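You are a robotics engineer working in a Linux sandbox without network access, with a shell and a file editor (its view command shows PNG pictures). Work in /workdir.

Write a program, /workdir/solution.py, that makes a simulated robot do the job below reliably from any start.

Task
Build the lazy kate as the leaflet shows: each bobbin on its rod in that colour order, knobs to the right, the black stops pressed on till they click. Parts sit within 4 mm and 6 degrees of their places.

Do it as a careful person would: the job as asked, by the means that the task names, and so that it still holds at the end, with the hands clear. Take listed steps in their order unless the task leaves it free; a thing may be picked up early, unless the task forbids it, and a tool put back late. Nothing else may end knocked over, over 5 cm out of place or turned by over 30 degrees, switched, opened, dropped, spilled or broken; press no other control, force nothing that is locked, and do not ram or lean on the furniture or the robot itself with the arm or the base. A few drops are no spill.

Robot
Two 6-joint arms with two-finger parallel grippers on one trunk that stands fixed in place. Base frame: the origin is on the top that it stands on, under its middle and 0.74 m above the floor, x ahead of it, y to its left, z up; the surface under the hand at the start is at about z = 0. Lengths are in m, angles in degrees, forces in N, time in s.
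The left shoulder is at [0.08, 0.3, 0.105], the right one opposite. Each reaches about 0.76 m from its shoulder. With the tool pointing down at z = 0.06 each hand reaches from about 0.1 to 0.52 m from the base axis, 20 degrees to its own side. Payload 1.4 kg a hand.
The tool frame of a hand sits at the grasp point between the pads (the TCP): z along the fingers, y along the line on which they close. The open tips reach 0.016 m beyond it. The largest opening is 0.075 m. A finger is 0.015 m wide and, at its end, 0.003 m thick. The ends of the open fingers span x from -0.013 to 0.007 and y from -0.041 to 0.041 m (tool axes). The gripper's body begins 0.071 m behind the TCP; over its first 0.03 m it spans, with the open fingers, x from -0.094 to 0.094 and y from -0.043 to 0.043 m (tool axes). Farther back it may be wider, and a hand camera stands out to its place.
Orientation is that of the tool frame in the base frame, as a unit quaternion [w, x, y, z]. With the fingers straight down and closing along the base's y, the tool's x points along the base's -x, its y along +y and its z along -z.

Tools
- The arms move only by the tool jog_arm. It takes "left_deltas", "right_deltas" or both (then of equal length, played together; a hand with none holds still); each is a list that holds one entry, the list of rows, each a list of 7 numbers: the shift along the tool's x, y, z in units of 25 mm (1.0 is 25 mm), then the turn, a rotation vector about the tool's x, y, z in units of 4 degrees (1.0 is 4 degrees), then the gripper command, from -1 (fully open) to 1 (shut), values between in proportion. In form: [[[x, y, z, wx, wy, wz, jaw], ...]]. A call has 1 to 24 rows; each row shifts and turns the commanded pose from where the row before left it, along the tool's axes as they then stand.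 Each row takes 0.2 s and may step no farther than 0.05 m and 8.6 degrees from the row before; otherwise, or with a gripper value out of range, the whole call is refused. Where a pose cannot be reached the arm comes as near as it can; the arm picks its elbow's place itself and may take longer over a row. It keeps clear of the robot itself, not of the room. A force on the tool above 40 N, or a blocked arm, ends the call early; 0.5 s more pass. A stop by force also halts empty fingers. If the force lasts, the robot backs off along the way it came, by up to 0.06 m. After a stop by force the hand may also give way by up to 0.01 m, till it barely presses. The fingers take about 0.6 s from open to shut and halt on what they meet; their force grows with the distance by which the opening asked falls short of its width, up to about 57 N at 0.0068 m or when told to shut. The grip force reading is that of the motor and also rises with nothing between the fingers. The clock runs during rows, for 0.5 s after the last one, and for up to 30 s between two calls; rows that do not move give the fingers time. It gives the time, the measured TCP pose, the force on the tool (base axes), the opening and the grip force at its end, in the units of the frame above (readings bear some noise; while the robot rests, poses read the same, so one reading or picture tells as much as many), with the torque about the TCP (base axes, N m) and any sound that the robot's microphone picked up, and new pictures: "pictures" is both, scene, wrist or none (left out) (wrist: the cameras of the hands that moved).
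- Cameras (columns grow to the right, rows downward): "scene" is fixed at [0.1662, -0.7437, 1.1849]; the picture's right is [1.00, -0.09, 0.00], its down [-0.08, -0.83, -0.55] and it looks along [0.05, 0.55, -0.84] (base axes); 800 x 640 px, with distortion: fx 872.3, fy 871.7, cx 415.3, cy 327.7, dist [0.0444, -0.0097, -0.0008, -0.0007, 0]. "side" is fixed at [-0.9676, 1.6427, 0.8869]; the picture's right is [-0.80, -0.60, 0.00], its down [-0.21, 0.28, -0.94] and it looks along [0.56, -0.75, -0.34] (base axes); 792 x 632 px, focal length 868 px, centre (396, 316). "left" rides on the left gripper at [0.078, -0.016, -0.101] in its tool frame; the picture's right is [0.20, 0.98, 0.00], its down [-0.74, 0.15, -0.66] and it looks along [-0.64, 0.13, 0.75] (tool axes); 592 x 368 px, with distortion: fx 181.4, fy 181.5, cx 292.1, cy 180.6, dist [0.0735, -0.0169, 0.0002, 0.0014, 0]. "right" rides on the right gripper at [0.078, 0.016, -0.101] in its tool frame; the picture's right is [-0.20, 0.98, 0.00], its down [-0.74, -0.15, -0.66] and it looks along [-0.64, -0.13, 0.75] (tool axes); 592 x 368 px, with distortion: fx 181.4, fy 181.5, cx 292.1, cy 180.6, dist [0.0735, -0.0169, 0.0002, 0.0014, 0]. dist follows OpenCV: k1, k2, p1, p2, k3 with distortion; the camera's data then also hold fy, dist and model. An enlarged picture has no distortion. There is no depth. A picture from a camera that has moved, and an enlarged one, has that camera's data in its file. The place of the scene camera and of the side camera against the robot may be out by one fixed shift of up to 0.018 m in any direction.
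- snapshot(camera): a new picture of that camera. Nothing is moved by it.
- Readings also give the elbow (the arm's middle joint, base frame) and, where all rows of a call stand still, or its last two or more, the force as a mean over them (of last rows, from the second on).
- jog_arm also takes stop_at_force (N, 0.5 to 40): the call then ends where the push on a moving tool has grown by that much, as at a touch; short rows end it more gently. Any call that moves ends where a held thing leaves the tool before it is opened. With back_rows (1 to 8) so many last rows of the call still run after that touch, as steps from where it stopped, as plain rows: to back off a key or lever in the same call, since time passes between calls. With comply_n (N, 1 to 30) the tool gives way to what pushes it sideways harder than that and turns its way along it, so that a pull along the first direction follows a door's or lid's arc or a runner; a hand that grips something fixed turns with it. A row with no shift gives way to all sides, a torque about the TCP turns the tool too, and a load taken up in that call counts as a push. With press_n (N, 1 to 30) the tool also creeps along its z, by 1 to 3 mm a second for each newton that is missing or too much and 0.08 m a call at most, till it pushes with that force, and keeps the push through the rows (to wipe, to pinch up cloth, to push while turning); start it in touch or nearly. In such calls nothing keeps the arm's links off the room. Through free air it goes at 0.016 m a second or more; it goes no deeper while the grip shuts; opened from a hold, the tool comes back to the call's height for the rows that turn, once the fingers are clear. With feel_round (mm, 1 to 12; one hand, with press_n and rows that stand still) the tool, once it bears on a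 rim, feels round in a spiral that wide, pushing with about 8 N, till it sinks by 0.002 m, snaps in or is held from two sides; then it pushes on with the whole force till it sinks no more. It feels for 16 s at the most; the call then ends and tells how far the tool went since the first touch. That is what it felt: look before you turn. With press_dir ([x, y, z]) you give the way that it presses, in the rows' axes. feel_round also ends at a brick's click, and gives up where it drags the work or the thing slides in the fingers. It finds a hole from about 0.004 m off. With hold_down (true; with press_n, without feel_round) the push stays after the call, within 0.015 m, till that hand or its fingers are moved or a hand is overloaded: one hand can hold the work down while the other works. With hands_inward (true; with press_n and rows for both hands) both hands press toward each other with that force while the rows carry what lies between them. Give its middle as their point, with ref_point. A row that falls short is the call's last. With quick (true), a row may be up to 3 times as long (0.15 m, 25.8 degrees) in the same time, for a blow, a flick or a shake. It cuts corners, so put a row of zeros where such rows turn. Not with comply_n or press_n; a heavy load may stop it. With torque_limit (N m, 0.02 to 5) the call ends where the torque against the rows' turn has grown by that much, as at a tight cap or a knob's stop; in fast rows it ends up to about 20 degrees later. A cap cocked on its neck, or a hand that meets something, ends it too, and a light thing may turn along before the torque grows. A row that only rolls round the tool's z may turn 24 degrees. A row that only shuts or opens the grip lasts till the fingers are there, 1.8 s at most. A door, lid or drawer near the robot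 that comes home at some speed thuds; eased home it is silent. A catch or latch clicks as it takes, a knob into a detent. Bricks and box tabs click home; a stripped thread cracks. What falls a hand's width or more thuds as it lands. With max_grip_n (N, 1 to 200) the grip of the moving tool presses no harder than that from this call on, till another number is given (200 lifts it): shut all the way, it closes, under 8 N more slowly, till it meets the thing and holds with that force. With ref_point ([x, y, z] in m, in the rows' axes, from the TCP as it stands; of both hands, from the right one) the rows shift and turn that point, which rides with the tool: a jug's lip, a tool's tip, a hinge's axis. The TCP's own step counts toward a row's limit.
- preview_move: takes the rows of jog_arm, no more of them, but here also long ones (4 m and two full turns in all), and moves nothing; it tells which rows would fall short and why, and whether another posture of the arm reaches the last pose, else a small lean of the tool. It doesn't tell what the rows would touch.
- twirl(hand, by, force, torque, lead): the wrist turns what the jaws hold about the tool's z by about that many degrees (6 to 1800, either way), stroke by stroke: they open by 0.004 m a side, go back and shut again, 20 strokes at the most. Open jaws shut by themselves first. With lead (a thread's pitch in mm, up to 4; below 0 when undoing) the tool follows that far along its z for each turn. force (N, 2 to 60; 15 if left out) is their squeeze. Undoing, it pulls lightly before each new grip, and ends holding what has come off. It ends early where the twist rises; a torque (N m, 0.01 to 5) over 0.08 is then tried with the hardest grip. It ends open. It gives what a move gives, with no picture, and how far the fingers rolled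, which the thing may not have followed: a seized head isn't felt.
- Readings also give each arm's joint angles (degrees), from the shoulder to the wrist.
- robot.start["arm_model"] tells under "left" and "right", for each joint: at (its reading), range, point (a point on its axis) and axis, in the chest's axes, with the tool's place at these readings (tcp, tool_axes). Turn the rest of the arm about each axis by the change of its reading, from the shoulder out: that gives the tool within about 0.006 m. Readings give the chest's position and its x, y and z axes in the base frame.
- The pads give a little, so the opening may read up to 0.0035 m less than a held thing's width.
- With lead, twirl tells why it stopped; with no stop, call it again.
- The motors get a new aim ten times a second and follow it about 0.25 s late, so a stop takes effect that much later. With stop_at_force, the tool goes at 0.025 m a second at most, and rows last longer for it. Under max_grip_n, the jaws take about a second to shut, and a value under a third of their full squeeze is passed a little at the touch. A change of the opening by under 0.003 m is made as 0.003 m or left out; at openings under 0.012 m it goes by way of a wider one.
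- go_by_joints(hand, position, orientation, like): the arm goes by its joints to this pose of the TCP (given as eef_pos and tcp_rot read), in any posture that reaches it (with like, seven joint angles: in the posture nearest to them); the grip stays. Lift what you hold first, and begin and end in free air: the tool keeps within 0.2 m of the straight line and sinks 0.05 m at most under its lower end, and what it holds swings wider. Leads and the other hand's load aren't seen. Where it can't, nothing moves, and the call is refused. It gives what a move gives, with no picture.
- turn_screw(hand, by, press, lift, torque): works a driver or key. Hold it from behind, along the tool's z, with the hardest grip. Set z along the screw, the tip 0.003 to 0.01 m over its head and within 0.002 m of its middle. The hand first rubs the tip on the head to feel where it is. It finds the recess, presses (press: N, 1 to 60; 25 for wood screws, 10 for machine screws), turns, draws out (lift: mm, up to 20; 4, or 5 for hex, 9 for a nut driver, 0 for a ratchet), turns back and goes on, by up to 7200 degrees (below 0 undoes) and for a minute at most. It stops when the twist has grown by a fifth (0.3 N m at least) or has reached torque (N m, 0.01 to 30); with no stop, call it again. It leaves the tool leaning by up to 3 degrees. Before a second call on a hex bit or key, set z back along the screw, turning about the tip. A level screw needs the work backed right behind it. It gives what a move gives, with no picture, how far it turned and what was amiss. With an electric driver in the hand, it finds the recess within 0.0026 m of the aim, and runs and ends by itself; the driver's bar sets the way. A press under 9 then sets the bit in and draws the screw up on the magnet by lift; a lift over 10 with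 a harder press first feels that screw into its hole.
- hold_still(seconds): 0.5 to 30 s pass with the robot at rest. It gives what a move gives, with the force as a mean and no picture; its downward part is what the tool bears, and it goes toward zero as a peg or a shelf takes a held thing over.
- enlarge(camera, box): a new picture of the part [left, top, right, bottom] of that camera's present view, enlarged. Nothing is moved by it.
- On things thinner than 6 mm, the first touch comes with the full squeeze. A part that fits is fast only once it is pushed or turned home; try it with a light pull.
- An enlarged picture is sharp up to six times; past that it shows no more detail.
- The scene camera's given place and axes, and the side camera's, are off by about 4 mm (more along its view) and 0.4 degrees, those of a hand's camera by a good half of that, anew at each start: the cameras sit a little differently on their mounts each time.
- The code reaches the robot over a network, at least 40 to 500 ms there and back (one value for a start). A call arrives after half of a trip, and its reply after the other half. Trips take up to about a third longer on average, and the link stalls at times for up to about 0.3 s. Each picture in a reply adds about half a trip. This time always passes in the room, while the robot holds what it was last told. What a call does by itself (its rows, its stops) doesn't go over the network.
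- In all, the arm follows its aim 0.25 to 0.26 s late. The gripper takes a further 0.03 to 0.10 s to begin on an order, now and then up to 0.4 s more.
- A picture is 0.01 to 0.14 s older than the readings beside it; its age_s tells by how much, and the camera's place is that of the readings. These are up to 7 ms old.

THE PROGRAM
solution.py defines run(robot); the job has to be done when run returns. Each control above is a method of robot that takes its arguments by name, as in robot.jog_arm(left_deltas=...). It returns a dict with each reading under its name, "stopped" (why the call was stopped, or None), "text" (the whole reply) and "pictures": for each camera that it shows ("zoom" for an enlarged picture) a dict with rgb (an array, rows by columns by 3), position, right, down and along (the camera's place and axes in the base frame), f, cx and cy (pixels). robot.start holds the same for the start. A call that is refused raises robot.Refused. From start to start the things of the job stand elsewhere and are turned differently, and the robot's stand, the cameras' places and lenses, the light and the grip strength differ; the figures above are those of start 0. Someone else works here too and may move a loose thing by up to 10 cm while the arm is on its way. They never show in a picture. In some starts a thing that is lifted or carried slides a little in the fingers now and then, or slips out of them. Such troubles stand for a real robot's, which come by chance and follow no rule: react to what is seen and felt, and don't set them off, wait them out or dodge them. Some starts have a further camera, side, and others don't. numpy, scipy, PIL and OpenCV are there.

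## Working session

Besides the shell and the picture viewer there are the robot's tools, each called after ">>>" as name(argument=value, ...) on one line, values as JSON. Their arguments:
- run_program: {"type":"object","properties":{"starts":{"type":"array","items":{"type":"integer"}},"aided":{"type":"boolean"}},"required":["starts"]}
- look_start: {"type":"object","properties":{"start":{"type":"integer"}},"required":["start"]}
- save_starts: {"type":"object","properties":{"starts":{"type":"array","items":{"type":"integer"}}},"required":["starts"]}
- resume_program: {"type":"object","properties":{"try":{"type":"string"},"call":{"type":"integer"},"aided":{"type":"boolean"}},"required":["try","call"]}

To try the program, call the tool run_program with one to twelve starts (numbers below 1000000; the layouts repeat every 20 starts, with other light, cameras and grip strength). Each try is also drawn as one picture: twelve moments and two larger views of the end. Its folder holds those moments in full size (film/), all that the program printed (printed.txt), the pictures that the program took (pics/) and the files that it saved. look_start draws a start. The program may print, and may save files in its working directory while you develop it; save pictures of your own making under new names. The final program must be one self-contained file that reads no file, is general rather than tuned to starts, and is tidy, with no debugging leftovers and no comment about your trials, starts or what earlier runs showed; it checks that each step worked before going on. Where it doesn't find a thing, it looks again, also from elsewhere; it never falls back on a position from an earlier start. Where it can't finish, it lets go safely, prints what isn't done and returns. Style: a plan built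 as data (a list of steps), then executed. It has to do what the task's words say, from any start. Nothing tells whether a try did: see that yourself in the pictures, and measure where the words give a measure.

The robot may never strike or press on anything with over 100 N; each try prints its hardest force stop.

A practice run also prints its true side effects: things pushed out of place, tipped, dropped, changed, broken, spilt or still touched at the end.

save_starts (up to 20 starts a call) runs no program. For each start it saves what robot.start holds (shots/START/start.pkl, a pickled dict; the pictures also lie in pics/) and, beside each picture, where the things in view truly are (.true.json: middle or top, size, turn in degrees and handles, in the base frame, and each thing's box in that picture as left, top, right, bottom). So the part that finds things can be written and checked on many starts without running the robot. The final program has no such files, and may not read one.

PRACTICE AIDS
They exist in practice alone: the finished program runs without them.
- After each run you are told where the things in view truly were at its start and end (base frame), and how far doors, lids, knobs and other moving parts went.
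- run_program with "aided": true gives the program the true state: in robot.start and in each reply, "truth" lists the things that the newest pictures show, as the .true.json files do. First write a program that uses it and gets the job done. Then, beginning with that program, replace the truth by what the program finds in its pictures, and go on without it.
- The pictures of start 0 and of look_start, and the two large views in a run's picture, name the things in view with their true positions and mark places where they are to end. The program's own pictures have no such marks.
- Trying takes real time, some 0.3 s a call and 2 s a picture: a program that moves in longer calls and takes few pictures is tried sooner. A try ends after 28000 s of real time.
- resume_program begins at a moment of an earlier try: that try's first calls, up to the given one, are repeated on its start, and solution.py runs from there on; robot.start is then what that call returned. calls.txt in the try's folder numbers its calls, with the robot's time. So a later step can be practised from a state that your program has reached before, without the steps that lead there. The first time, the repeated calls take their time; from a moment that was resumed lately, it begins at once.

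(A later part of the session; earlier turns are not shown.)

>>> run_program(starts=[184,185,186,187,188,189,190,191,192,193,194,195], aided=false)

```text
start 184: the program ran to its end; ended at 684 s after 549 calls; force stops 0; side effects: none; picture: runs/034_start184/film.png
truly, at the start (base frame, m): kate side board middle [0.317, 0.34, 0.039], turned -90.0 degrees; kate side board middle [0.317, 0.4, 0.039], turned -90.0 degrees; red plying bobbin middle [0.411, 0.17, 0.035], turned 0.0 degrees; bobbin rod middle [0.242, -0.308, 0.027], turned -178.0 degrees; yellow plying bobbin middle [0.231, 0.17, 0.035], turned 0.0 degrees; bobbin rod middle [0.317, -0.308, 0.027], turned -178.0 degrees; teal plying bobbin middle [0.321, 0.17, 0.035], turned 0.0 degrees; bobbin rod middle [0.392, -0.308, 0.027], turned -178.0 degrees; yarn guide post middle [0.407, 0.27, 0.054], turned -90.0 degrees; rod stop middle [0.219, 0.27, 0.019], turned 0.0 degrees; rod stop middle [0.274, 0.27, 0.019], turned 0.0 degrees; rod stop middle [0.329, 0.27, 0.019], turned 0.0 degrees; cream napkin middle [0.327, -0.542, 0.022], its own corners [[0.408, -0.472, 0.001], [0.369, -0.593, 0.001], [0.342, -0.657, 0.001], [0.297, -0.487, 0.045]], 24% lying open; yellow t-shirt middle [0.286, 0.58, 0.032], its own corners (two of the hem, then the upper outer ends) [[0.29, 0.501, 0.001], [0.282, 0.573, 0.001], [0.384, 0.629, 0.001], [0.209, 0.525, 0.001]], the middle of its top edge [0.308, 0.664, 0.005], 20% lying open; lazy kate base middle [0.315, 0.005, 0.018], turned -90.0 degrees; lazy kate kit board middle [0.317, 0.005, 0.014], turned -90.0 degrees
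truly, at the end (base frame, m): kate side board middle [0.327, -0.045, 0.047], turned -90.0 degrees; kate side board middle [0.327, 0.057, 0.047], turned -90.0 degrees; red plying bobbin middle [0.258, 0.007, 0.057], turned 0.0 degrees; bobbin rod middle [0.395, 0.0, 0.059], turned -180.0 degrees; yellow plying bobbin middle [0.327, 0.007, 0.057], turned 0.0 degrees; bobbin rod middle [0.327, 0.001, 0.059], turned 180.0 degrees; teal plying bobbin middle [0.395, 0.006, 0.057], turned 0.0 degrees; bobbin rod middle [0.259, 0.001, 0.059], turned 180.0 degrees; yarn guide post middle [0.208, 0.005, 0.056], turned -90.0 degrees; rod stop middle [0.259, 0.075, 0.059], turned 0.0 degrees; rod stop middle [0.327, 0.075, 0.059], turned 0.0 degrees; rod stop middle [0.395, 0.074, 0.059], turned 0.0 degrees; lazy kate base middle [0.315, 0.005, 0.018], turned -90.0 degrees; lazy kate kit board middle [0.317, 0.005, 0.014], turned -90.0 degrees; cream napkin middle [0.327, -0.542, 0.022], its own corners [[0.408, -0.472, 0.001], [0.369, -0.593, 0.001], [0.342, -0.657, 0.001], [0.297, -0.487, 0.045]], 24% lying open; lazy kate leaflet middle [0.596, 0.006, 0.133], turned -87.0 degrees
thread the teal bobbin: the far rod didn't enter the teal bobbin
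The lazy kate is built.

start 185: the program ran to its end; ended at 648 s after 437 calls; force stops 0; side effects: none; picture: runs/034_start185/film.png
truly, at the start (base frame, m): kate side board middle [0.317, 0.34, 0.039], turned -90.0 degrees; kate side board middle [0.317, 0.4, 0.039], turned -90.0 degrees; red plying bobbin middle [0.411, 0.17, 0.035], turned 0.0 degrees; bobbin rod middle [0.242, -0.308, 0.027], turned -178.0 degrees; yellow plying bobbin middle [0.231, 0.17, 0.035], turned 0.0 degrees; bobbin rod middle [0.317, -0.308, 0.027], turned -178.0 degrees; teal plying bobbin middle [0.321, 0.17, 0.035], turned 0.0 degrees; bobbin rod middle [0.392, -0.308, 0.027], turned -178.0 degrees; yarn guide post middle [0.407, 0.27, 0.054], turned -90.0 degrees; rod stop middle [0.219, 0.27, 0.019], turned 0.0 degrees; rod stop middle [0.274, 0.27, 0.019], turned 0.0 degrees; rod stop middle [0.329, 0.27, 0.019], turned 0.0 degrees; cream napkin middle [0.327, -0.542, 0.022], its own corners [[0.408, -0.472, 0.001], [0.369, -0.593, 0.001], [0.342, -0.657, 0.001], [0.297, -0.487, 0.045]], 24% lying open; yellow t-shirt middle [0.286, 0.58, 0.032], its own corners (two of the hem, then the upper outer ends) [[0.29, 0.501, 0.001], [0.282, 0.573, 0.001], [0.384, 0.629, 0.001], [0.209, 0.525, 0.001]], the middle of its top edge [0.308, 0.664, 0.005], 20% lying open; lazy kate base middle [0.315, 0.005, 0.018], turned -90.0 degrees; lazy kate kit board middle [0.317, 0.005, 0.014], turned -90.0 degrees
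truly, at the end (base frame, m): kate side board middle [0.327, -0.046, 0.047], turned -90.0 degrees; kate side board middle [0.327, 0.057, 0.047], turned -90.0 degrees; red plying bobbin middle [0.259, 0.007, 0.057], turned 0.0 degrees; bobbin rod middle [0.394, 0.001, 0.059], turned -180.0 degrees; yellow plying bobbin middle [0.326, 0.007, 0.057], turned 0.0 degrees; bobbin rod middle [0.326, 0.0, 0.059], turned 180.0 degrees; teal plying bobbin middle [0.394, 0.007, 0.057], turned 0.0 degrees; bobbin rod middle [0.259, 0.001, 0.059], turned -180.0 degrees; yarn guide post middle [0.208, 0.005, 0.056], turned -90.0 degrees; rod stop middle [0.258, 0.075, 0.059], turned 0.0 degrees; rod stop middle [0.327, 0.074, 0.059], turned 0.0 degrees; rod stop middle [0.394, 0.075, 0.059], turned 0.0 degrees; lazy kate base middle [0.315, 0.005, 0.018], turned -90.0 degrees; lazy kate kit board middle [0.317, 0.005, 0.014], turned -90.0 degrees; cream napkin middle [0.327, -0.542, 0.022], its own corners [[0.408, -0.472, 0.001], [0.369, -0.593, 0.001], [0.342, -0.657, 0.001], [0.297, -0.487, 0.045]], 24% lying open; yellow t-shirt middle [0.286, 0.58, 0.032], its own corners (two of the hem, then the upper outer ends) [[0.29, 0.501, 0.001], [0.282, 0.573, 0.001], [0.384, 0.629, 0.001], [0.209, 0.525, 0.001]], the middle of its top edge [0.308, 0.664, 0.005], 20% lying open
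The lazy kate is built.

start 186: the program ran to its end; ended at 770 s after 459 calls; force stops 0; side effects: none; picture: runs/034_start186/film.png
truly, at the start (base frame, m): kate side board middle [0.267, 0.29, 0.039], turned -90.0 degrees; kate side board middle [0.267, 0.35, 0.039], turned -90.0 degrees; red plying bobbin middle [0.361, 0.12, 0.035], turned 0.0 degrees; bobbin rod middle [0.192, -0.358, 0.027], turned -178.0 degrees; yellow plying bobbin middle [0.181, 0.12, 0.035], turned 0.0 degrees; bobbin rod middle [0.267, -0.358, 0.027], turned -178.0 degrees; teal plying bobbin middle [0.271, 0.12, 0.035], turned 0.0 degrees; bobbin rod middle [0.342, -0.358, 0.027], turned -178.0 degrees; yarn guide post middle [0.357, 0.22, 0.054], turned -90.0 degrees; rod stop middle [0.169, 0.22, 0.019], turned 0.0 degrees; rod stop middle [0.224, 0.22, 0.019], turned 0.0 degrees; rod stop middle [0.279, 0.22, 0.019], turned 0.0 degrees; lazy kate leaflet middle [0.535, -0.134, 0.133], turned -92.0 degrees; yellow t-shirt middle [0.236, 0.53, 0.032], its own corners (two of the hem, then the upper outer ends) [[0.24, 0.451, 0.001], [0.232, 0.523, 0.001], [0.334, 0.579, 0.001], [0.159, 0.475, 0.001]], the middle of its top edge [0.258, 0.614, 0.005], 20% lying open; lazy kate base middle [0.265, -0.045, 0.018], turned -90.0 degrees; lazy kate kit board middle [0.267, -0.045, 0.014], turned -90.0 degrees
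truly, at the end (base frame, m): kate side board middle [0.277, -0.096, 0.047], turned -90.0 degrees; kate side board middle [0.277, 0.006, 0.047], turned -90.0 degrees; red plying bobbin middle [0.209, -0.044, 0.057], turned -1.0 degrees; bobbin rod middle [0.345, -0.05, 0.059], turned -180.0 degrees; yellow plying bobbin middle [0.277, -0.044, 0.057], turned 0.0 degrees; bobbin rod middle [0.277, -0.05, 0.059], turned -180.0 degrees; teal plying bobbin middle [0.345, -0.045, 0.057], turned 0.0 degrees; bobbin rod middle [0.209, -0.051, 0.059], turned 180.0 degrees; yarn guide post middle [0.158, -0.045, 0.056], turned -90.0 degrees; rod stop middle [0.209, 0.023, 0.059], turned 0.0 degrees; rod stop middle [0.277, 0.024, 0.059], turned 0.0 degrees; rod stop middle [0.345, 0.024, 0.059], turned 0.0 degrees; lazy kate base middle [0.265, -0.045, 0.018], turned -90.0 degrees; lazy kate kit board middle [0.267, -0.045, 0.014], turned -90.0 degrees; lazy kate leaflet middle [0.535, -0.134, 0.133], turned -92.0 degrees; cream napkin middle [0.277, -0.592, 0.022], its own corners [[0.358, -0.522, 0.001], [0.319, -0.643, 0.001], [0.292, -0.707, 0.001], [0.247, -0.537, 0.045]], 24% lying open
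The lazy kate is built.

start 187: the program ran to its end; ended at 544 s after 406 calls; force stops 0; side effects: none; picture: runs/034_start187/film.png
truly, at the start (base frame, m): kate side board middle [0.317, 0.34, 0.039], turned -90.0 degrees; kate side board middle [0.317, 0.4, 0.039], turned -90.0 degrees; red plying bobbin middle [0.411, 0.17, 0.035], turned 0.0 degrees; bobbin rod middle [0.242, -0.308, 0.027], turned -178.0 degrees; yellow plying bobbin middle [0.231, 0.17, 0.035], turned 0.0 degrees; bobbin rod middle [0.317, -0.308, 0.027], turned -178.0 degrees; teal plying bobbin middle [0.321, 0.17, 0.035], turned 0.0 degrees; bobbin rod middle [0.392, -0.308, 0.027], turned -178.0 degrees; yarn guide post middle [0.407, 0.27, 0.054], turned -90.0 degrees; rod stop middle [0.219, 0.27, 0.019], turned 0.0 degrees; rod stop middle [0.274, 0.27, 0.019], turned 0.0 degrees; rod stop middle [0.329, 0.27, 0.019], turned 0.0 degrees; cream napkin middle [0.327, -0.542, 0.022], its own corners [[0.408, -0.472, 0.001], [0.369, -0.593, 0.001], [0.342, -0.657, 0.001], [0.297, -0.487, 0.045]], 24% lying open; lazy kate leaflet middle [0.595, -0.071, 0.133], turned -91.0 degrees; yellow t-shirt middle [0.286, 0.58, 0.032], its own corners (two of the hem, then the upper outer ends) [[0.29, 0.501, 0.001], [0.282, 0.573, 0.001], [0.384, 0.629, 0.001], [0.209, 0.525, 0.001]], the middle of its top edge [0.308, 0.664, 0.005], 20% lying open; lazy kate base middle [0.315, 0.005, 0.018], turned -90.0 degrees
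truly, at the end (base frame, m): kate side board middle [0.326, -0.046, 0.047], turned -90.0 degrees; kate side board middle [0.327, 0.057, 0.047], turned -90.0 degrees; red plying bobbin middle [0.258, 0.007, 0.057], turned 0.0 degrees; bobbin rod middle [0.394, 0.0, 0.059], turned 180.0 degrees; yellow plying bobbin middle [0.326, 0.007, 0.057], turned 0.0 degrees; bobbin rod middle [0.326, 0.001, 0.059], turned 180.0 degrees; teal plying bobbin middle [0.394, 0.006, 0.057], turned 0.0 degrees; bobbin rod middle [0.258, 0.001, 0.059], turned 179.0 degrees; yarn guide post middle [0.207, 0.006, 0.056], turned -90.0 degrees; rod stop middle [0.259, 0.075, 0.059], turned -1.0 degrees; rod stop middle [0.326, 0.075, 0.059], turned 0.0 degrees; rod stop middle [0.394, 0.074, 0.059], turned 0.0 degrees; lazy kate base middle [0.314, 0.005, 0.018], turned -90.0 degrees; lazy kate kit board middle [0.317, 0.005, 0.014], turned -90.0 degrees; lazy kate leaflet middle [0.595, -0.071, 0.133], turned -91.0 degrees; cream napkin middle [0.327, -0.542, 0.022], its own corners [[0.408, -0.472, 0.001], [0.369, -0.593, 0.001], [0.342, -0.657, 0.001], [0.297, -0.487, 0.045]], 24% lying open
The lazy kate is built.

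start 188: the program ran to its end; ended at 608 s after 439 calls; force stops 0; side effects: none; picture: runs/034_start188/film.png
truly, at the start (base frame, m): kate side board middle [0.317, 0.34, 0.039], turned -90.0 degrees; kate side board middle [0.317, 0.4, 0.039], turned -90.0 degrees; red plying bobbin middle [0.411, 0.17, 0.035], turned 0.0 degrees; bobbin rod middle [0.242, -0.308, 0.027], turned -178.0 degrees; yellow plying bobbin middle [0.231, 0.17, 0.035], turned 0.0 degrees; bobbin rod middle [0.317, -0.308, 0.027], turned -178.0 degrees; teal plying bobbin middle [0.321, 0.17, 0.035], turned 0.0 degrees; bobbin rod middle [0.392, -0.308, 0.027], turned -178.0 degrees; yarn guide post middle [0.407, 0.27, 0.054], turned -90.0 degrees; rod stop middle [0.219, 0.27, 0.019], turned 0.0 degrees; rod stop middle [0.274, 0.27, 0.019], turned 0.0 degrees; rod stop middle [0.329, 0.27, 0.019], turned 0.0 degrees; cream napkin middle [0.327, -0.542, 0.022], its own corners [[0.408, -0.472, 0.001], [0.369, -0.593, 0.001], [0.342, -0.657, 0.001], [0.297, -0.487, 0.045]], 24% lying open; yellow t-shirt middle [0.286, 0.58, 0.032], its own corners (two of the hem, then the upper outer ends) [[0.29, 0.501, 0.001], [0.282, 0.573, 0.001], [0.384, 0.629, 0.001], [0.209, 0.525, 0.001]], the middle of its top edge [0.308, 0.664, 0.005], 20% lying open; lazy kate base middle [0.315, 0.005, 0.018], turned -90.0 degrees; lazy kate kit board middle [0.317, 0.005, 0.014], turned -90.0 degrees
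truly, at the end (base frame, m): kate side board middle [0.326, -0.046, 0.047], turned -90.0 degrees; kate side board middle [0.326, 0.056, 0.047], turned -90.0 degrees; red plying bobbin middle [0.258, 0.007, 0.057], turned 0.0 degrees; bobbin rod middle [0.394, -0.001, 0.059], turned 180.0 degrees; yellow plying bobbin middle [0.326, 0.005, 0.057], turned 0.0 degrees; bobbin rod middle [0.326, -0.001, 0.059], turned 180.0 degrees; teal plying bobbin middle [0.394, 0.005, 0.057], turned -1.0 degrees; bobbin rod middle [0.258, 0.0, 0.059], turned 180.0 degrees; yarn guide post middle [0.207, 0.006, 0.056], turned -90.0 degrees; rod stop middle [0.258, 0.074, 0.059], turned 0.0 degrees; rod stop middle [0.326, 0.073, 0.059], turned 0.0 degrees; rod stop middle [0.394, 0.073, 0.059], turned 0.0 degrees; lazy kate base middle [0.315, 0.005, 0.018], turned -90.0 degrees; lazy kate kit board middle [0.317, 0.005, 0.014], turned -90.0 degrees; lazy kate leaflet middle [0.598, -0.033, 0.133], turned -84.0 degrees; cream napkin middle [0.327, -0.542, 0.022], its own corners [[0.408, -0.472, 0.001], [0.369, -0.593, 0.001], [0.342, -0.657, 0.001], [0.297, -0.487, 0.045]], 24% lying open
The lazy kate is built.

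start 189: the program ran to its end; ended at 662 s after 513 calls; force stops 0; side effects: none; picture: runs/034_start189/film.png
truly, at the start (base frame, m): kate side board middle [0.317, 0.44, 0.039], turned -90.0 degrees; kate side board middle [0.317, 0.5, 0.039], turned -90.0 degrees; red plying bobbin middle [0.411, 0.27, 0.035], turned 0.0 degrees; bobbin rod middle [0.242, -0.208, 0.027], turned -178.0 degrees; yellow plying bobbin middle [0.231, 0.27, 0.035], turned 0.0 degrees; bobbin rod middle [0.317, -0.208, 0.027], turned -178.0 degrees; teal plying bobbin middle [0.321, 0.27, 0.035], turned 0.0 degrees; bobbin rod middle [0.392, -0.208, 0.027], turned -178.0 degrees; yarn guide post middle [0.407, 0.37, 0.054], turned -90.0 degrees; rod stop middle [0.219, 0.37, 0.019], turned 0.0 degrees; rod stop middle [0.274, 0.37, 0.019], turned 0.0 degrees; rod stop middle [0.329, 0.37, 0.019], turned 0.0 degrees; cream napkin middle [0.327, -0.442, 0.022], its own corners [[0.408, -0.372, 0.001], [0.369, -0.493, 0.001], [0.342, -0.557, 0.001], [0.297, -0.387, 0.045]], 24% lying open; lazy kate base middle [0.315, 0.105, 0.018], turned -90.0 degrees; lazy kate kit board middle [0.317, 0.105, 0.014], turned -90.0 degrees; lazy kate leaflet middle [0.615, 0.065, 0.133], turned -101.0 degrees
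truly, at the end (base frame, m): kate side board middle [0.326, 0.055, 0.047], turned -90.0 degrees; kate side board middle [0.326, 0.156, 0.047], turned -90.0 degrees; red plying bobbin middle [0.257, 0.107, 0.057], turned 0.0 degrees; bobbin rod middle [0.394, 0.1, 0.059], turned -180.0 degrees; yellow plying bobbin middle [0.326, 0.104, 0.057], turned 0.0 degrees; bobbin rod middle [0.326, 0.099, 0.059], turned 180.0 degrees; teal plying bobbin middle [0.394, 0.106, 0.057], turned 0.0 degrees; bobbin rod middle [0.258, 0.101, 0.059], turned -180.0 degrees; yarn guide post middle [0.207, 0.105, 0.056], turned -90.0 degrees; rod stop middle [0.258, 0.175, 0.059], turned 180.0 degrees; rod stop middle [0.326, 0.173, 0.059], turned 0.0 degrees; rod stop middle [0.394, 0.174, 0.059], turned 0.0 degrees; lazy kate base middle [0.315, 0.105, 0.018], turned -90.0 degrees; lazy kate kit board middle [0.317, 0.105, 0.014], turned -90.0 degrees; cream napkin middle [0.327, -0.442, 0.022], its own corners [[0.408, -0.372, 0.001], [0.369, -0.493, 0.001], [0.342, -0.557, 0.001], [0.297, -0.387, 0.045]], 24% lying open; lazy kate leaflet middle [0.615, 0.065, 0.133], turned -101.0 degrees
thread the red bobbin: the near rod didn't enter the red bobbin
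The lazy kate is built.

start 190: the program ran to its end; ended at 650 s after 476 calls; force stops 0; side effects: none; picture: runs/034_start190/film.png
truly, at the start (base frame, m): kate side board middle [0.317, 0.29, 0.039], turned -90.0 degrees; kate side board middle [0.317, 0.35, 0.039], turned -90.0 degrees; red plying bobbin middle [0.411, 0.12, 0.035], turned 0.0 degrees; bobbin rod middle [0.242, -0.358, 0.027], turned -178.0 degrees; yellow plying bobbin middle [0.231, 0.12, 0.035], turned 0.0 degrees; bobbin rod middle [0.317, -0.358, 0.027], turned -178.0 degrees; teal plying bobbin middle [0.321, 0.12, 0.035], turned 0.0 degrees; bobbin rod middle [0.392, -0.358, 0.027], turned -178.0 degrees; yarn guide post middle [0.407, 0.22, 0.054], turned -90.0 degrees; rod stop middle [0.219, 0.22, 0.019], turned 0.0 degrees; rod stop middle [0.274, 0.22, 0.019], turned 0.0 degrees; rod stop middle [0.329, 0.22, 0.019], turned 0.0 degrees; yellow t-shirt middle [0.286, 0.53, 0.032], its own corners (two of the hem, then the upper outer ends) [[0.29, 0.451, 0.001], [0.282, 0.523, 0.001], [0.384, 0.579, 0.001], [0.209, 0.475, 0.001]], the middle of its top edge [0.308, 0.614, 0.005], 20% lying open; lazy kate base middle [0.315, -0.045, 0.018], turned -90.0 degrees; lazy kate leaflet middle [0.585, -0.071, 0.133], turned -91.0 degrees; lazy kate kit board middle [0.317, -0.045, 0.014], turned -90.0 degrees
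truly, at the end (base frame, m): kate side board middle [0.325, -0.096, 0.047], turned -90.0 degrees; kate side board middle [0.326, 0.006, 0.047], turned -90.0 degrees; red plying bobbin middle [0.257, -0.043, 0.057], turned -1.0 degrees; bobbin rod middle [0.394, -0.05, 0.059], turned 179.0 degrees; yellow plying bobbin middle [0.325, -0.044, 0.057], turned -1.0 degrees; bobbin rod middle [0.325, -0.049, 0.059], turned 180.0 degrees; teal plying bobbin middle [0.393, -0.044, 0.057], turned -1.0 degrees; bobbin rod middle [0.258, -0.049, 0.059], turned 179.0 degrees; yarn guide post middle [0.207, -0.044, 0.056], turned -90.0 degrees; rod stop middle [0.259, 0.025, 0.059], turned -1.0 degrees; rod stop middle [0.326, 0.025, 0.059], turned 0.0 degrees; rod stop middle [0.395, 0.024, 0.059], turned -1.0 degrees; lazy kate base middle [0.314, -0.045, 0.018], turned -90.0 degrees; lazy kate kit board middle [0.317, -0.045, 0.014], turned -90.0 degrees; lazy kate leaflet middle [0.585, -0.071, 0.133], turned -91.0 degrees; cream napkin middle [0.327, -0.592, 0.022], its own corners [[0.408, -0.522, 0.001], [0.369, -0.643, 0.001], [0.342, -0.707, 0.001], [0.297, -0.537, 0.045]], 24% lying open
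The lazy kate is built.

start 191: the program ran to its end; ended at 585 s after 446 calls; force stops 0; side effects: none; picture: runs/034_start191/film.png
truly, at the start (base frame, m): kate side board middle [0.317, 0.34, 0.039], turned -90.0 degrees; kate side board middle [0.317, 0.4, 0.039], turned -90.0 degrees; red plying bobbin middle [0.411, 0.17, 0.035], turned 0.0 degrees; bobbin rod middle [0.242, -0.308, 0.027], turned -178.0 degrees; yellow plying bobbin middle [0.231, 0.17, 0.035], turned 0.0 degrees; bobbin rod middle [0.317, -0.308, 0.027], turned -178.0 degrees; teal plying bobbin middle [0.321, 0.17, 0.035], turned 0.0 degrees; bobbin rod middle [0.392, -0.308, 0.027], turned -178.0 degrees; yarn guide post middle [0.407, 0.27, 0.054], turned -90.0 degrees; rod stop middle [0.219, 0.27, 0.019], turned 0.0 degrees; rod stop middle [0.274, 0.27, 0.019], turned 0.0 degrees; rod stop middle [0.329, 0.27, 0.019], turned 0.0 degrees; cream napkin middle [0.327, -0.542, 0.022], its own corners [[0.408, -0.472, 0.001], [0.369, -0.593, 0.001], [0.342, -0.657, 0.001], [0.297, -0.487, 0.045]], 24% lying open; yellow t-shirt middle [0.286, 0.58, 0.032], its own corners (two of the hem, then the upper outer ends) [[0.29, 0.501, 0.001], [0.282, 0.573, 0.001], [0.384, 0.629, 0.001], [0.209, 0.525, 0.001]], the middle of its top edge [0.308, 0.664, 0.005], 20% lying open; lazy kate base middle [0.315, 0.005, 0.018], turned -90.0 degrees; lazy kate kit board middle [0.317, 0.005, 0.014], turned -90.0 degrees
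truly, at the end (base frame, m): kate side board middle [0.327, -0.045, 0.047], turned -90.0 degrees; kate side board middle [0.326, 0.057, 0.047], turned -90.0 degrees; red plying bobbin middle [0.258, 0.008, 0.057], turned 0.0 degrees; bobbin rod middle [0.394, 0.001, 0.059], turned -180.0 degrees; yellow plying bobbin middle [0.326, 0.007, 0.057], turned 0.0 degrees; bobbin rod middle [0.326, 0.001, 0.059], turned -180.0 degrees; teal plying bobbin middle [0.394, 0.006, 0.057], turned 0.0 degrees; bobbin rod middle [0.258, 0.001, 0.059], turned 180.0 degrees; yarn guide post middle [0.207, 0.006, 0.056], turned -88.0 degrees; rod stop middle [0.258, 0.075, 0.059], turned 0.0 degrees; rod stop middle [0.326, 0.075, 0.059], turned 0.0 degrees; rod stop middle [0.394, 0.075, 0.059], turned 0.0 degrees; lazy kate base middle [0.314, 0.005, 0.018], turned -90.0 degrees; lazy kate kit board middle [0.317, 0.005, 0.014], turned -90.0 degrees; cream napkin middle [0.327, -0.542, 0.022], its own corners [[0.408, -0.472, 0.001], [0.369, -0.593, 0.001], [0.342, -0.657, 0.001], [0.297, -0.487, 0.045]], 24% lying open; lazy kate leaflet middle [0.618, -0.048, 0.133], turned -96.0 degrees
The lazy kate is built.

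start 192: the program ran to its end; ended at 741 s after 456 calls; force stops 0; side effects: none; picture: runs/034_start192/film.png
truly, at the start (base frame, m): kate side board middle [0.317, 0.34, 0.039], turned -90.0 degrees; kate side board middle [0.317, 0.4, 0.039], turned -90.0 degrees; red plying bobbin middle [0.411, 0.17, 0.035], turned 0.0 degrees; bobbin rod middle [0.242, -0.308, 0.027], turned -178.0 degrees; yellow plying bobbin middle [0.231, 0.17, 0.035], turned 0.0 degrees; bobbin rod middle [0.317, -0.308, 0.027], turned -178.0 degrees; teal plying bobbin middle [0.321, 0.17, 0.035], turned 0.0 degrees; bobbin rod middle [0.392, -0.308, 0.027], turned -178.0 degrees; yarn guide post middle [0.407, 0.27, 0.054], turned -90.0 degrees; rod stop middle [0.219, 0.27, 0.019], turned 0.0 degrees; rod stop middle [0.274, 0.27, 0.019], turned 0.0 degrees; rod stop middle [0.329, 0.27, 0.019], turned 0.0 degrees; cream napkin middle [0.327, -0.542, 0.022], its own corners [[0.408, -0.472, 0.001], [0.369, -0.593, 0.001], [0.342, -0.657, 0.001], [0.297, -0.487, 0.045]], 24% lying open; lazy kate leaflet middle [0.582, -0.036, 0.133], turned -88.0 degrees; yellow t-shirt middle [0.286, 0.58, 0.032], its own corners (two of the hem, then the upper outer ends) [[0.29, 0.501, 0.001], [0.282, 0.573, 0.001], [0.384, 0.629, 0.001], [0.209, 0.525, 0.001]], the middle of its top edge [0.308, 0.664, 0.005], 20% lying open; lazy kate base middle [0.315, 0.005, 0.018], turned -90.0 degrees
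truly, at the end (base frame, m): kate side board middle [0.327, -0.046, 0.047], turned -90.0 degrees; kate side board middle [0.326, 0.056, 0.047], turned -90.0 degrees; red plying bobbin middle [0.259, 0.007, 0.057], turned 0.0 degrees; bobbin rod middle [0.394, 0.0, 0.059], turned -180.0 degrees; yellow plying bobbin middle [0.327, 0.007, 0.057], turned 0.0 degrees; bobbin rod middle [0.327, 0.0, 0.059], turned -180.0 degrees; teal plying bobbin middle [0.394, 0.006, 0.057], turned 0.0 degrees; bobbin rod middle [0.259, 0.001, 0.059], turned -180.0 degrees; yarn guide post middle [0.208, 0.006, 0.056], turned -90.0 degrees; rod stop middle [0.259, 0.075, 0.059], turned 0.0 degrees; rod stop middle [0.327, 0.074, 0.059], turned 0.0 degrees; rod stop middle [0.394, 0.074, 0.059], turned 0.0 degrees; lazy kate base middle [0.315, 0.005, 0.018], turned -90.0 degrees; lazy kate kit board middle [0.317, 0.005, 0.014], turned -90.0 degrees; lazy kate leaflet middle [0.582, -0.036, 0.133], turned -88.0 degrees; cream napkin middle [0.327, -0.542, 0.022], its own corners [[0.408, -0.472, 0.001], [0.369, -0.593, 0.001], [0.342, -0.657, 0.001], [0.297, -0.487, 0.045]], 24% lying open
The lazy kate is built.

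start 193: the program ran to its end; ended at 606 s after 465 calls; force stops 0; side effects: none; picture: runs/034_start193/film.png
truly, at the start (base frame, m): kate side board middle [0.317, 0.39, 0.039], turned -90.0 degrees; kate side board middle [0.317, 0.45, 0.039], turned -90.0 degrees; red plying bobbin middle [0.411, 0.22, 0.035], turned 0.0 degrees; bobbin rod middle [0.242, -0.258, 0.027], turned -178.0 degrees; yellow plying bobbin middle [0.231, 0.22, 0.035], turned 0.0 degrees; bobbin rod middle [0.317, -0.258, 0.027], turned -178.0 degrees; teal plying bobbin middle [0.321, 0.22, 0.035], turned 0.0 degrees; bobbin rod middle [0.392, -0.258, 0.027], turned -178.0 degrees; yarn guide post middle [0.407, 0.32, 0.054], turned -90.0 degrees; rod stop middle [0.219, 0.32, 0.019], turned 0.0 degrees; rod stop middle [0.274, 0.32, 0.019], turned 0.0 degrees; rod stop middle [0.329, 0.32, 0.019], turned 0.0 degrees; cream napkin middle [0.327, -0.492, 0.022], its own corners [[0.408, -0.422, 0.001], [0.369, -0.543, 0.001], [0.342, -0.607, 0.001], [0.297, -0.437, 0.045]], 24% lying open; lazy kate base middle [0.315, 0.055, 0.018], turned -90.0 degrees; lazy kate kit board middle [0.317, 0.055, 0.014], turned -90.0 degrees; lazy kate leaflet middle [0.587, 0.052, 0.133], turned -93.0 degrees
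truly, at the end (base frame, m): kate side board middle [0.326, 0.005, 0.047], turned -90.0 degrees; kate side board middle [0.326, 0.106, 0.047], turned -90.0 degrees; red plying bobbin middle [0.258, 0.057, 0.057], turned 0.0 degrees; bobbin rod middle [0.394, 0.051, 0.059], turned 180.0 degrees; yellow plying bobbin middle [0.326, 0.056, 0.057], turned 0.0 degrees; bobbin rod middle [0.326, 0.05, 0.059], turned 180.0 degrees; teal plying bobbin middle [0.394, 0.057, 0.057], turned 0.0 degrees; bobbin rod middle [0.258, 0.051, 0.059], turned 180.0 degrees; yarn guide post middle [0.207, 0.056, 0.056], turned -90.0 degrees; rod stop middle [0.258, 0.125, 0.059], turned 0.0 degrees; rod stop middle [0.326, 0.124, 0.059], turned 0.0 degrees; rod stop middle [0.394, 0.125, 0.059], turned 0.0 degrees; lazy kate base middle [0.314, 0.055, 0.018], turned -90.0 degrees; lazy kate kit board middle [0.317, 0.055, 0.014], turned -90.0 degrees; lazy kate leaflet middle [0.587, 0.052, 0.133], turned -93.0 degrees; cream napkin middle [0.327, -0.492, 0.022], its own corners [[0.408, -0.422, 0.001], [0.369, -0.543, 0.001], [0.342, -0.607, 0.001], [0.297, -0.437, 0.045]], 24% lying open
The lazy kate is built.

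start 194: the program ran to its end; ended at 744 s after 441 calls; force stops 0; side effects: none; picture: runs/034_start194/film.png
truly, at the start (base frame, m): kate side board middle [0.317, 0.24, 0.039], turned -90.0 degrees; kate side board middle [0.317, 0.3, 0.039], turned -90.0 degrees; red plying bobbin middle [0.411, 0.07, 0.035], turned 0.0 degrees; bobbin rod middle [0.242, -0.408, 0.027], turned -178.0 degrees; yellow plying bobbin middle [0.231, 0.07, 0.035], turned 0.0 degrees; bobbin rod middle [0.317, -0.408, 0.027], turned -178.0 degrees; teal plying bobbin middle [0.321, 0.07, 0.035], turned 0.0 degrees; bobbin rod middle [0.392, -0.408, 0.027], turned -178.0 degrees; yarn guide post middle [0.407, 0.17, 0.054], turned -90.0 degrees; rod stop middle [0.219, 0.17, 0.019], turned 0.0 degrees; rod stop middle [0.274, 0.17, 0.019], turned 0.0 degrees; rod stop middle [0.329, 0.17, 0.019], turned 0.0 degrees; yellow t-shirt middle [0.286, 0.48, 0.032], its own corners (two of the hem, then the upper outer ends) [[0.29, 0.401, 0.001], [0.282, 0.473, 0.001], [0.384, 0.529, 0.001], [0.209, 0.425, 0.001]], the middle of its top edge [0.308, 0.564, 0.005], 20% lying open; lazy kate leaflet middle [0.581, -0.136, 0.133], turned -89.0 degrees; lazy kate base middle [0.315, -0.095, 0.018], turned -90.0 degrees; lazy kate kit board middle [0.317, -0.095, 0.014], turned -90.0 degrees
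truly, at the end (base frame, m): kate side board middle [0.326, -0.146, 0.047], turned -90.0 degrees; kate side board middle [0.327, -0.044, 0.047], turned -90.0 degrees; red plying bobbin middle [0.258, -0.095, 0.057], turned 0.0 degrees; bobbin rod middle [0.395, -0.101, 0.059], turned -180.0 degrees; yellow plying bobbin middle [0.326, -0.095, 0.057], turned 0.0 degrees; bobbin rod middle [0.327, -0.1, 0.059], turned 180.0 degrees; teal plying bobbin middle [0.395, -0.095, 0.057], turned 0.0 degrees; bobbin rod middle [0.258, -0.101, 0.059], turned 179.0 degrees; yarn guide post middle [0.208, -0.094, 0.056], turned -90.0 degrees; rod stop middle [0.259, -0.027, 0.059], turned -1.0 degrees; rod stop middle [0.327, -0.026, 0.059], turned 0.0 degrees; rod stop middle [0.395, -0.027, 0.059], turned 0.0 degrees; lazy kate base middle [0.315, -0.095, 0.018], turned -90.0 degrees; lazy kate kit board middle [0.317, -0.095, 0.014], turned -90.0 degrees; lazy kate leaflet middle [0.581, -0.136, 0.133], turned -89.0 degrees; cream napkin middle [0.327, -0.642, 0.022], its own corners [[0.408, -0.572, 0.001], [0.369, -0.693, 0.001], [0.342, -0.757, 0.001], [0.297, -0.587, 0.045]], 24% lying open
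The lazy kate is built.

start 195: the program ran to its end; ended at 679 s after 433 calls; force stops 0; side effects: none; picture: runs/034_start195/film.png
truly, at the start (base frame, m): kate side board middle [0.317, 0.39, 0.039], turned -90.0 degrees; kate side board middle [0.317, 0.45, 0.039], turned -90.0 degrees; red plying bobbin middle [0.411, 0.22, 0.035], turned 0.0 degrees; bobbin rod middle [0.242, -0.258, 0.027], turned -178.0 degrees; yellow plying bobbin middle [0.231, 0.22, 0.035], turned 0.0 degrees; bobbin rod middle [0.317, -0.258, 0.027], turned -178.0 degrees; teal plying bobbin middle [0.321, 0.22, 0.035], turned 0.0 degrees; bobbin rod middle [0.392, -0.258, 0.027], turned -178.0 degrees; yarn guide post middle [0.407, 0.32, 0.054], turned -90.0 degrees; rod stop middle [0.219, 0.32, 0.019], turned 0.0 degrees; rod stop middle [0.274, 0.32, 0.019], turned 0.0 degrees; rod stop middle [0.329, 0.32, 0.019], turned 0.0 degrees; cream napkin middle [0.327, -0.492, 0.022], its own corners [[0.408, -0.422, 0.001], [0.369, -0.543, 0.001], [0.342, -0.607, 0.001], [0.297, -0.437, 0.045]], 24% lying open; lazy kate base middle [0.315, 0.055, 0.018], turned -90.0 degrees; lazy kate kit board middle [0.317, 0.055, 0.014], turned -90.0 degrees; lazy kate leaflet middle [0.615, 0.062, 0.133], turned -85.0 degrees
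truly, at the end (base frame, m): kate side board middle [0.327, 0.005, 0.047], turned -90.0 degrees; kate side board middle [0.326, 0.106, 0.047], turned -90.0 degrees; red plying bobbin middle [0.258, 0.056, 0.057], turned 0.0 degrees; bobbin rod middle [0.395, 0.051, 0.059], turned -179.0 degrees; yellow plying bobbin middle [0.326, 0.055, 0.057], turned 0.0 degrees; bobbin rod middle [0.326, 0.049, 0.059], turned -180.0 degrees; teal plying bobbin middle [0.395, 0.058, 0.057], turned 0.0 degrees; bobbin rod middle [0.258, 0.051, 0.059], turned -180.0 degrees; yarn guide post middle [0.208, 0.056, 0.056], turned -90.0 degrees; rod stop middle [0.258, 0.125, 0.059], turned 0.0 degrees; rod stop middle [0.326, 0.123, 0.059], turned 0.0 degrees; rod stop middle [0.394, 0.125, 0.059], turned 1.0 degrees; lazy kate base middle [0.315, 0.055, 0.018], turned -90.0 degrees; lazy kate kit board middle [0.317, 0.055, 0.014], turned -90.0 degrees; cream napkin middle [0.327, -0.492, 0.022], its own corners [[0.408, -0.422, 0.001], [0.369, -0.543, 0.001], [0.342, -0.607, 0.001], [0.297, -0.437, 0.045]], 24% lying open; yellow t-shirt middle [0.286, 0.63, 0.032], its own corners (two of the hem, then the upper outer ends) [[0.29, 0.551, 0.001], [0.282, 0.623, 0.001], [0.384, 0.679, 0.001], [0.209, 0.575, 0.001]], the middle of its top edge [0.308, 0.714, 0.005], 20% lying open
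The lazy kate is built.
```

```bash
cd /workdir; cmp solution.py runs/034_start189/solution.py && cmp solution.py final_v3.py && echo same; python3 - <<'EOF'
import cv2,glob,numpy as np
calls=[l.split() for l in open('runs/034_start189/calls.txt')]
n=[int(c[0]) for c in calls if c[3] in('snapshot','enlarge')]
fs=[f for f in sorted(glob.glob('runs/034_start189/pics/*.png')) if '/000_' not in f]
print(len(n),len(fs),n[-32:])
pick=list(range(len(fs)-33,len(fs)-15))[:14]+[len(fs)-2,len(fs)-1]
ims=[]
for k in pick:
    im=cv2.resize(cv2.imread(fs[k]),(440,276)); cv2.putText(im,str(n[k]),(5,20),0,.7,(0,255,0),2); ims.append(im)
cv2.imwrite('view/p.png',np.vstack([np.hstack(ims[i:i+4]) for i in range(0,16,4)]))
EOF
grep -n "def stop_shape" -A8 solution.py; grep -n "^import\|^from" solution.py; sed -n 1,12p solution.py; grep -n -i "start [0-9]\|trial\|debug\|TODO" solution.py
```

```text
same
214 214 [432, 433, 435, 436, 441, 442, 450, 451, 453, 454, 456, 460, 470, 471, 473, 474, 479, 480, 483, 484, 486, 487, 494, 495, 498, 499, 506, 507, 508, 509, 512, 513]
328:def stop_shape():
329-    return Shape().lathe(Y, [(-9.6, 11), (5.6, 11), (9.6, 8)], "stop").ring((0, -9.6, 0), Y, 2.8, True)
330-
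331-
332-def post_shape():
333-    """Its origin is the middle of the foot."""
334-    shape = Shape().lathe(Z, [(0, 4.9), (1, 5.9), (67.5, 5.9), (68.5, 4.9)], "post", (1, 2))
335-    return shape.hoop((0, 0, RING_Z), X, 8.6, 1.6, "brass")
336-
6:import re
7:from collections import defaultdict, namedtuple
8:from contextlib import contextmanager, suppress
9:from dataclasses import dataclass
10:from functools import cache, cached_property, lru_cache
11:from itertools import chain, product
13:import cv2
14:import numpy as np
15:from scipy.linalg import block_diag
16:from scipy.spatial import ConvexHull
17:from scipy.spatial.transform import Rotation
"""Builds the lazy kate of the leaflet with two arms.

A model of the kit, the arms and the cameras is kept true by fitting its edges to pictures. PLAN, at the end,
lists the leaflet's steps; each one looks, acts and checks its result, and is tried again after a setback.
"""
import re
from collections import defaultdict, namedtuple
from contextlib import contextmanager, suppress
from dataclasses import dataclass
from functools import cache, cached_property, lru_cache
from itertools import chain, product

542:        """Edge odds with the marks at these pixels (marks by trials by 2)."""
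718:        trials = self.random.normal(size=(900, axes.shape[1])) * 1.2
719:        trials[0] = 0
721:            score = -0.5 * np.sum((state + trials @ axes.T) ** 2, 1) * 4
723:                moved = uv[:, None] + np.einsum("nij,tj->nti", J @ axes, trials, optimize=True)
725:            elite = trials[np.argsort(-score)[:24]]
728:            trials = np.vstack([elite, parents[0] + 0.4 * (parents[1] - parents[2])
```

View /workdir/view/p.png

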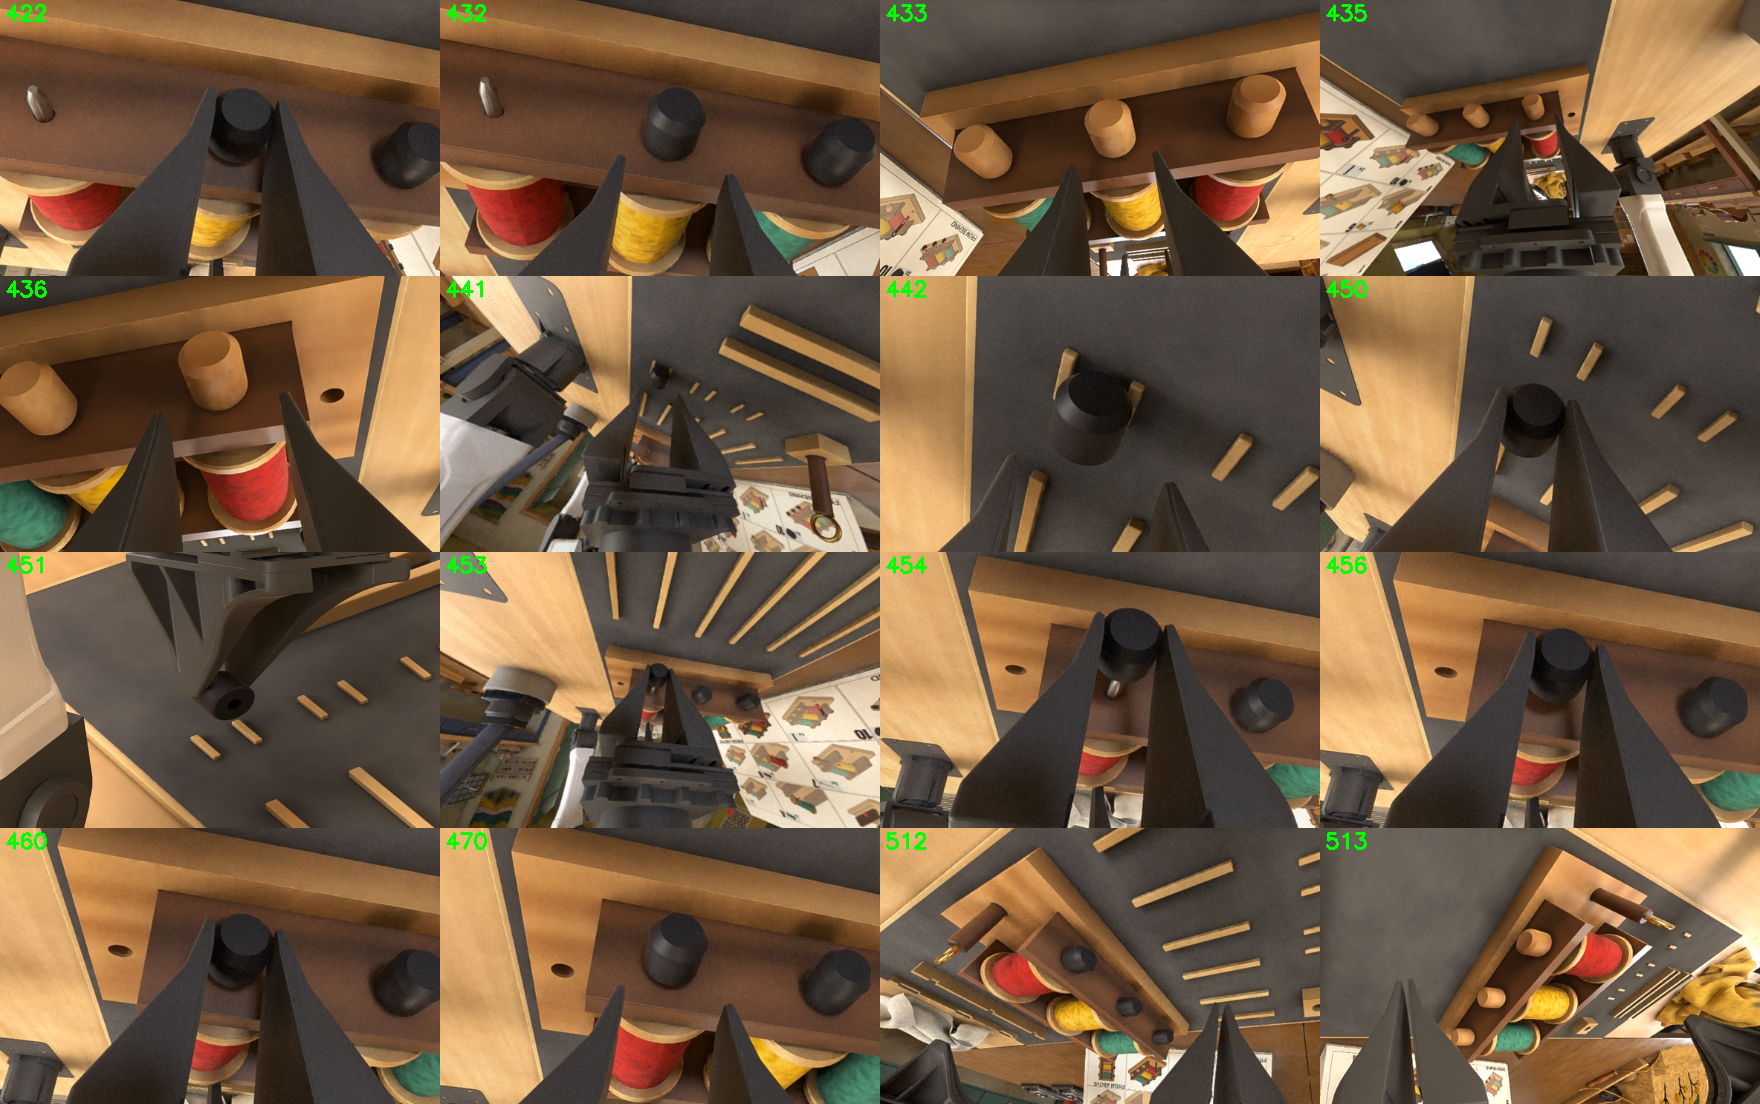

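View /workdir/runs/034_start189/film.png

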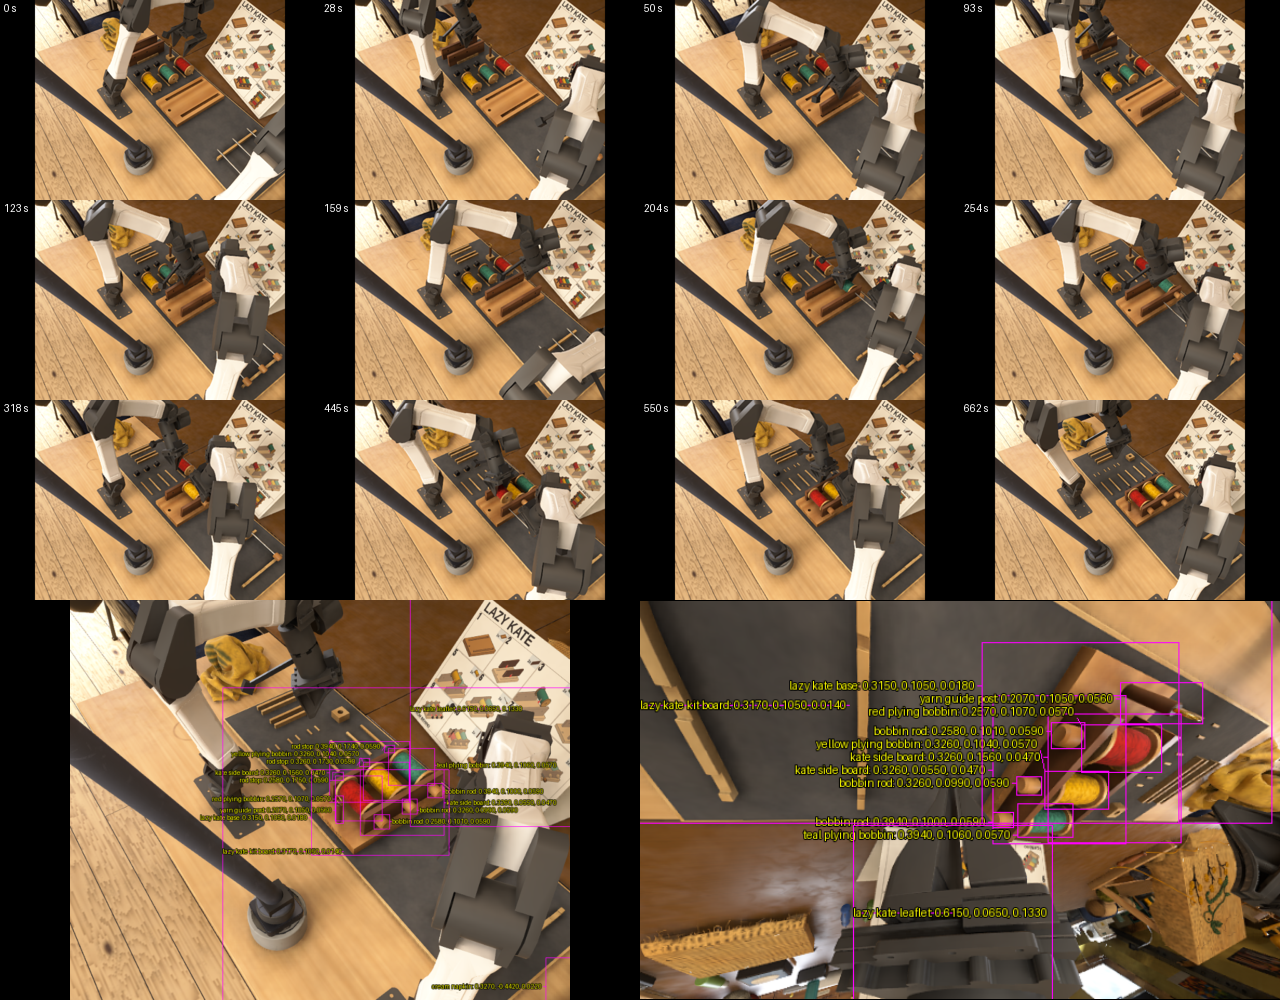

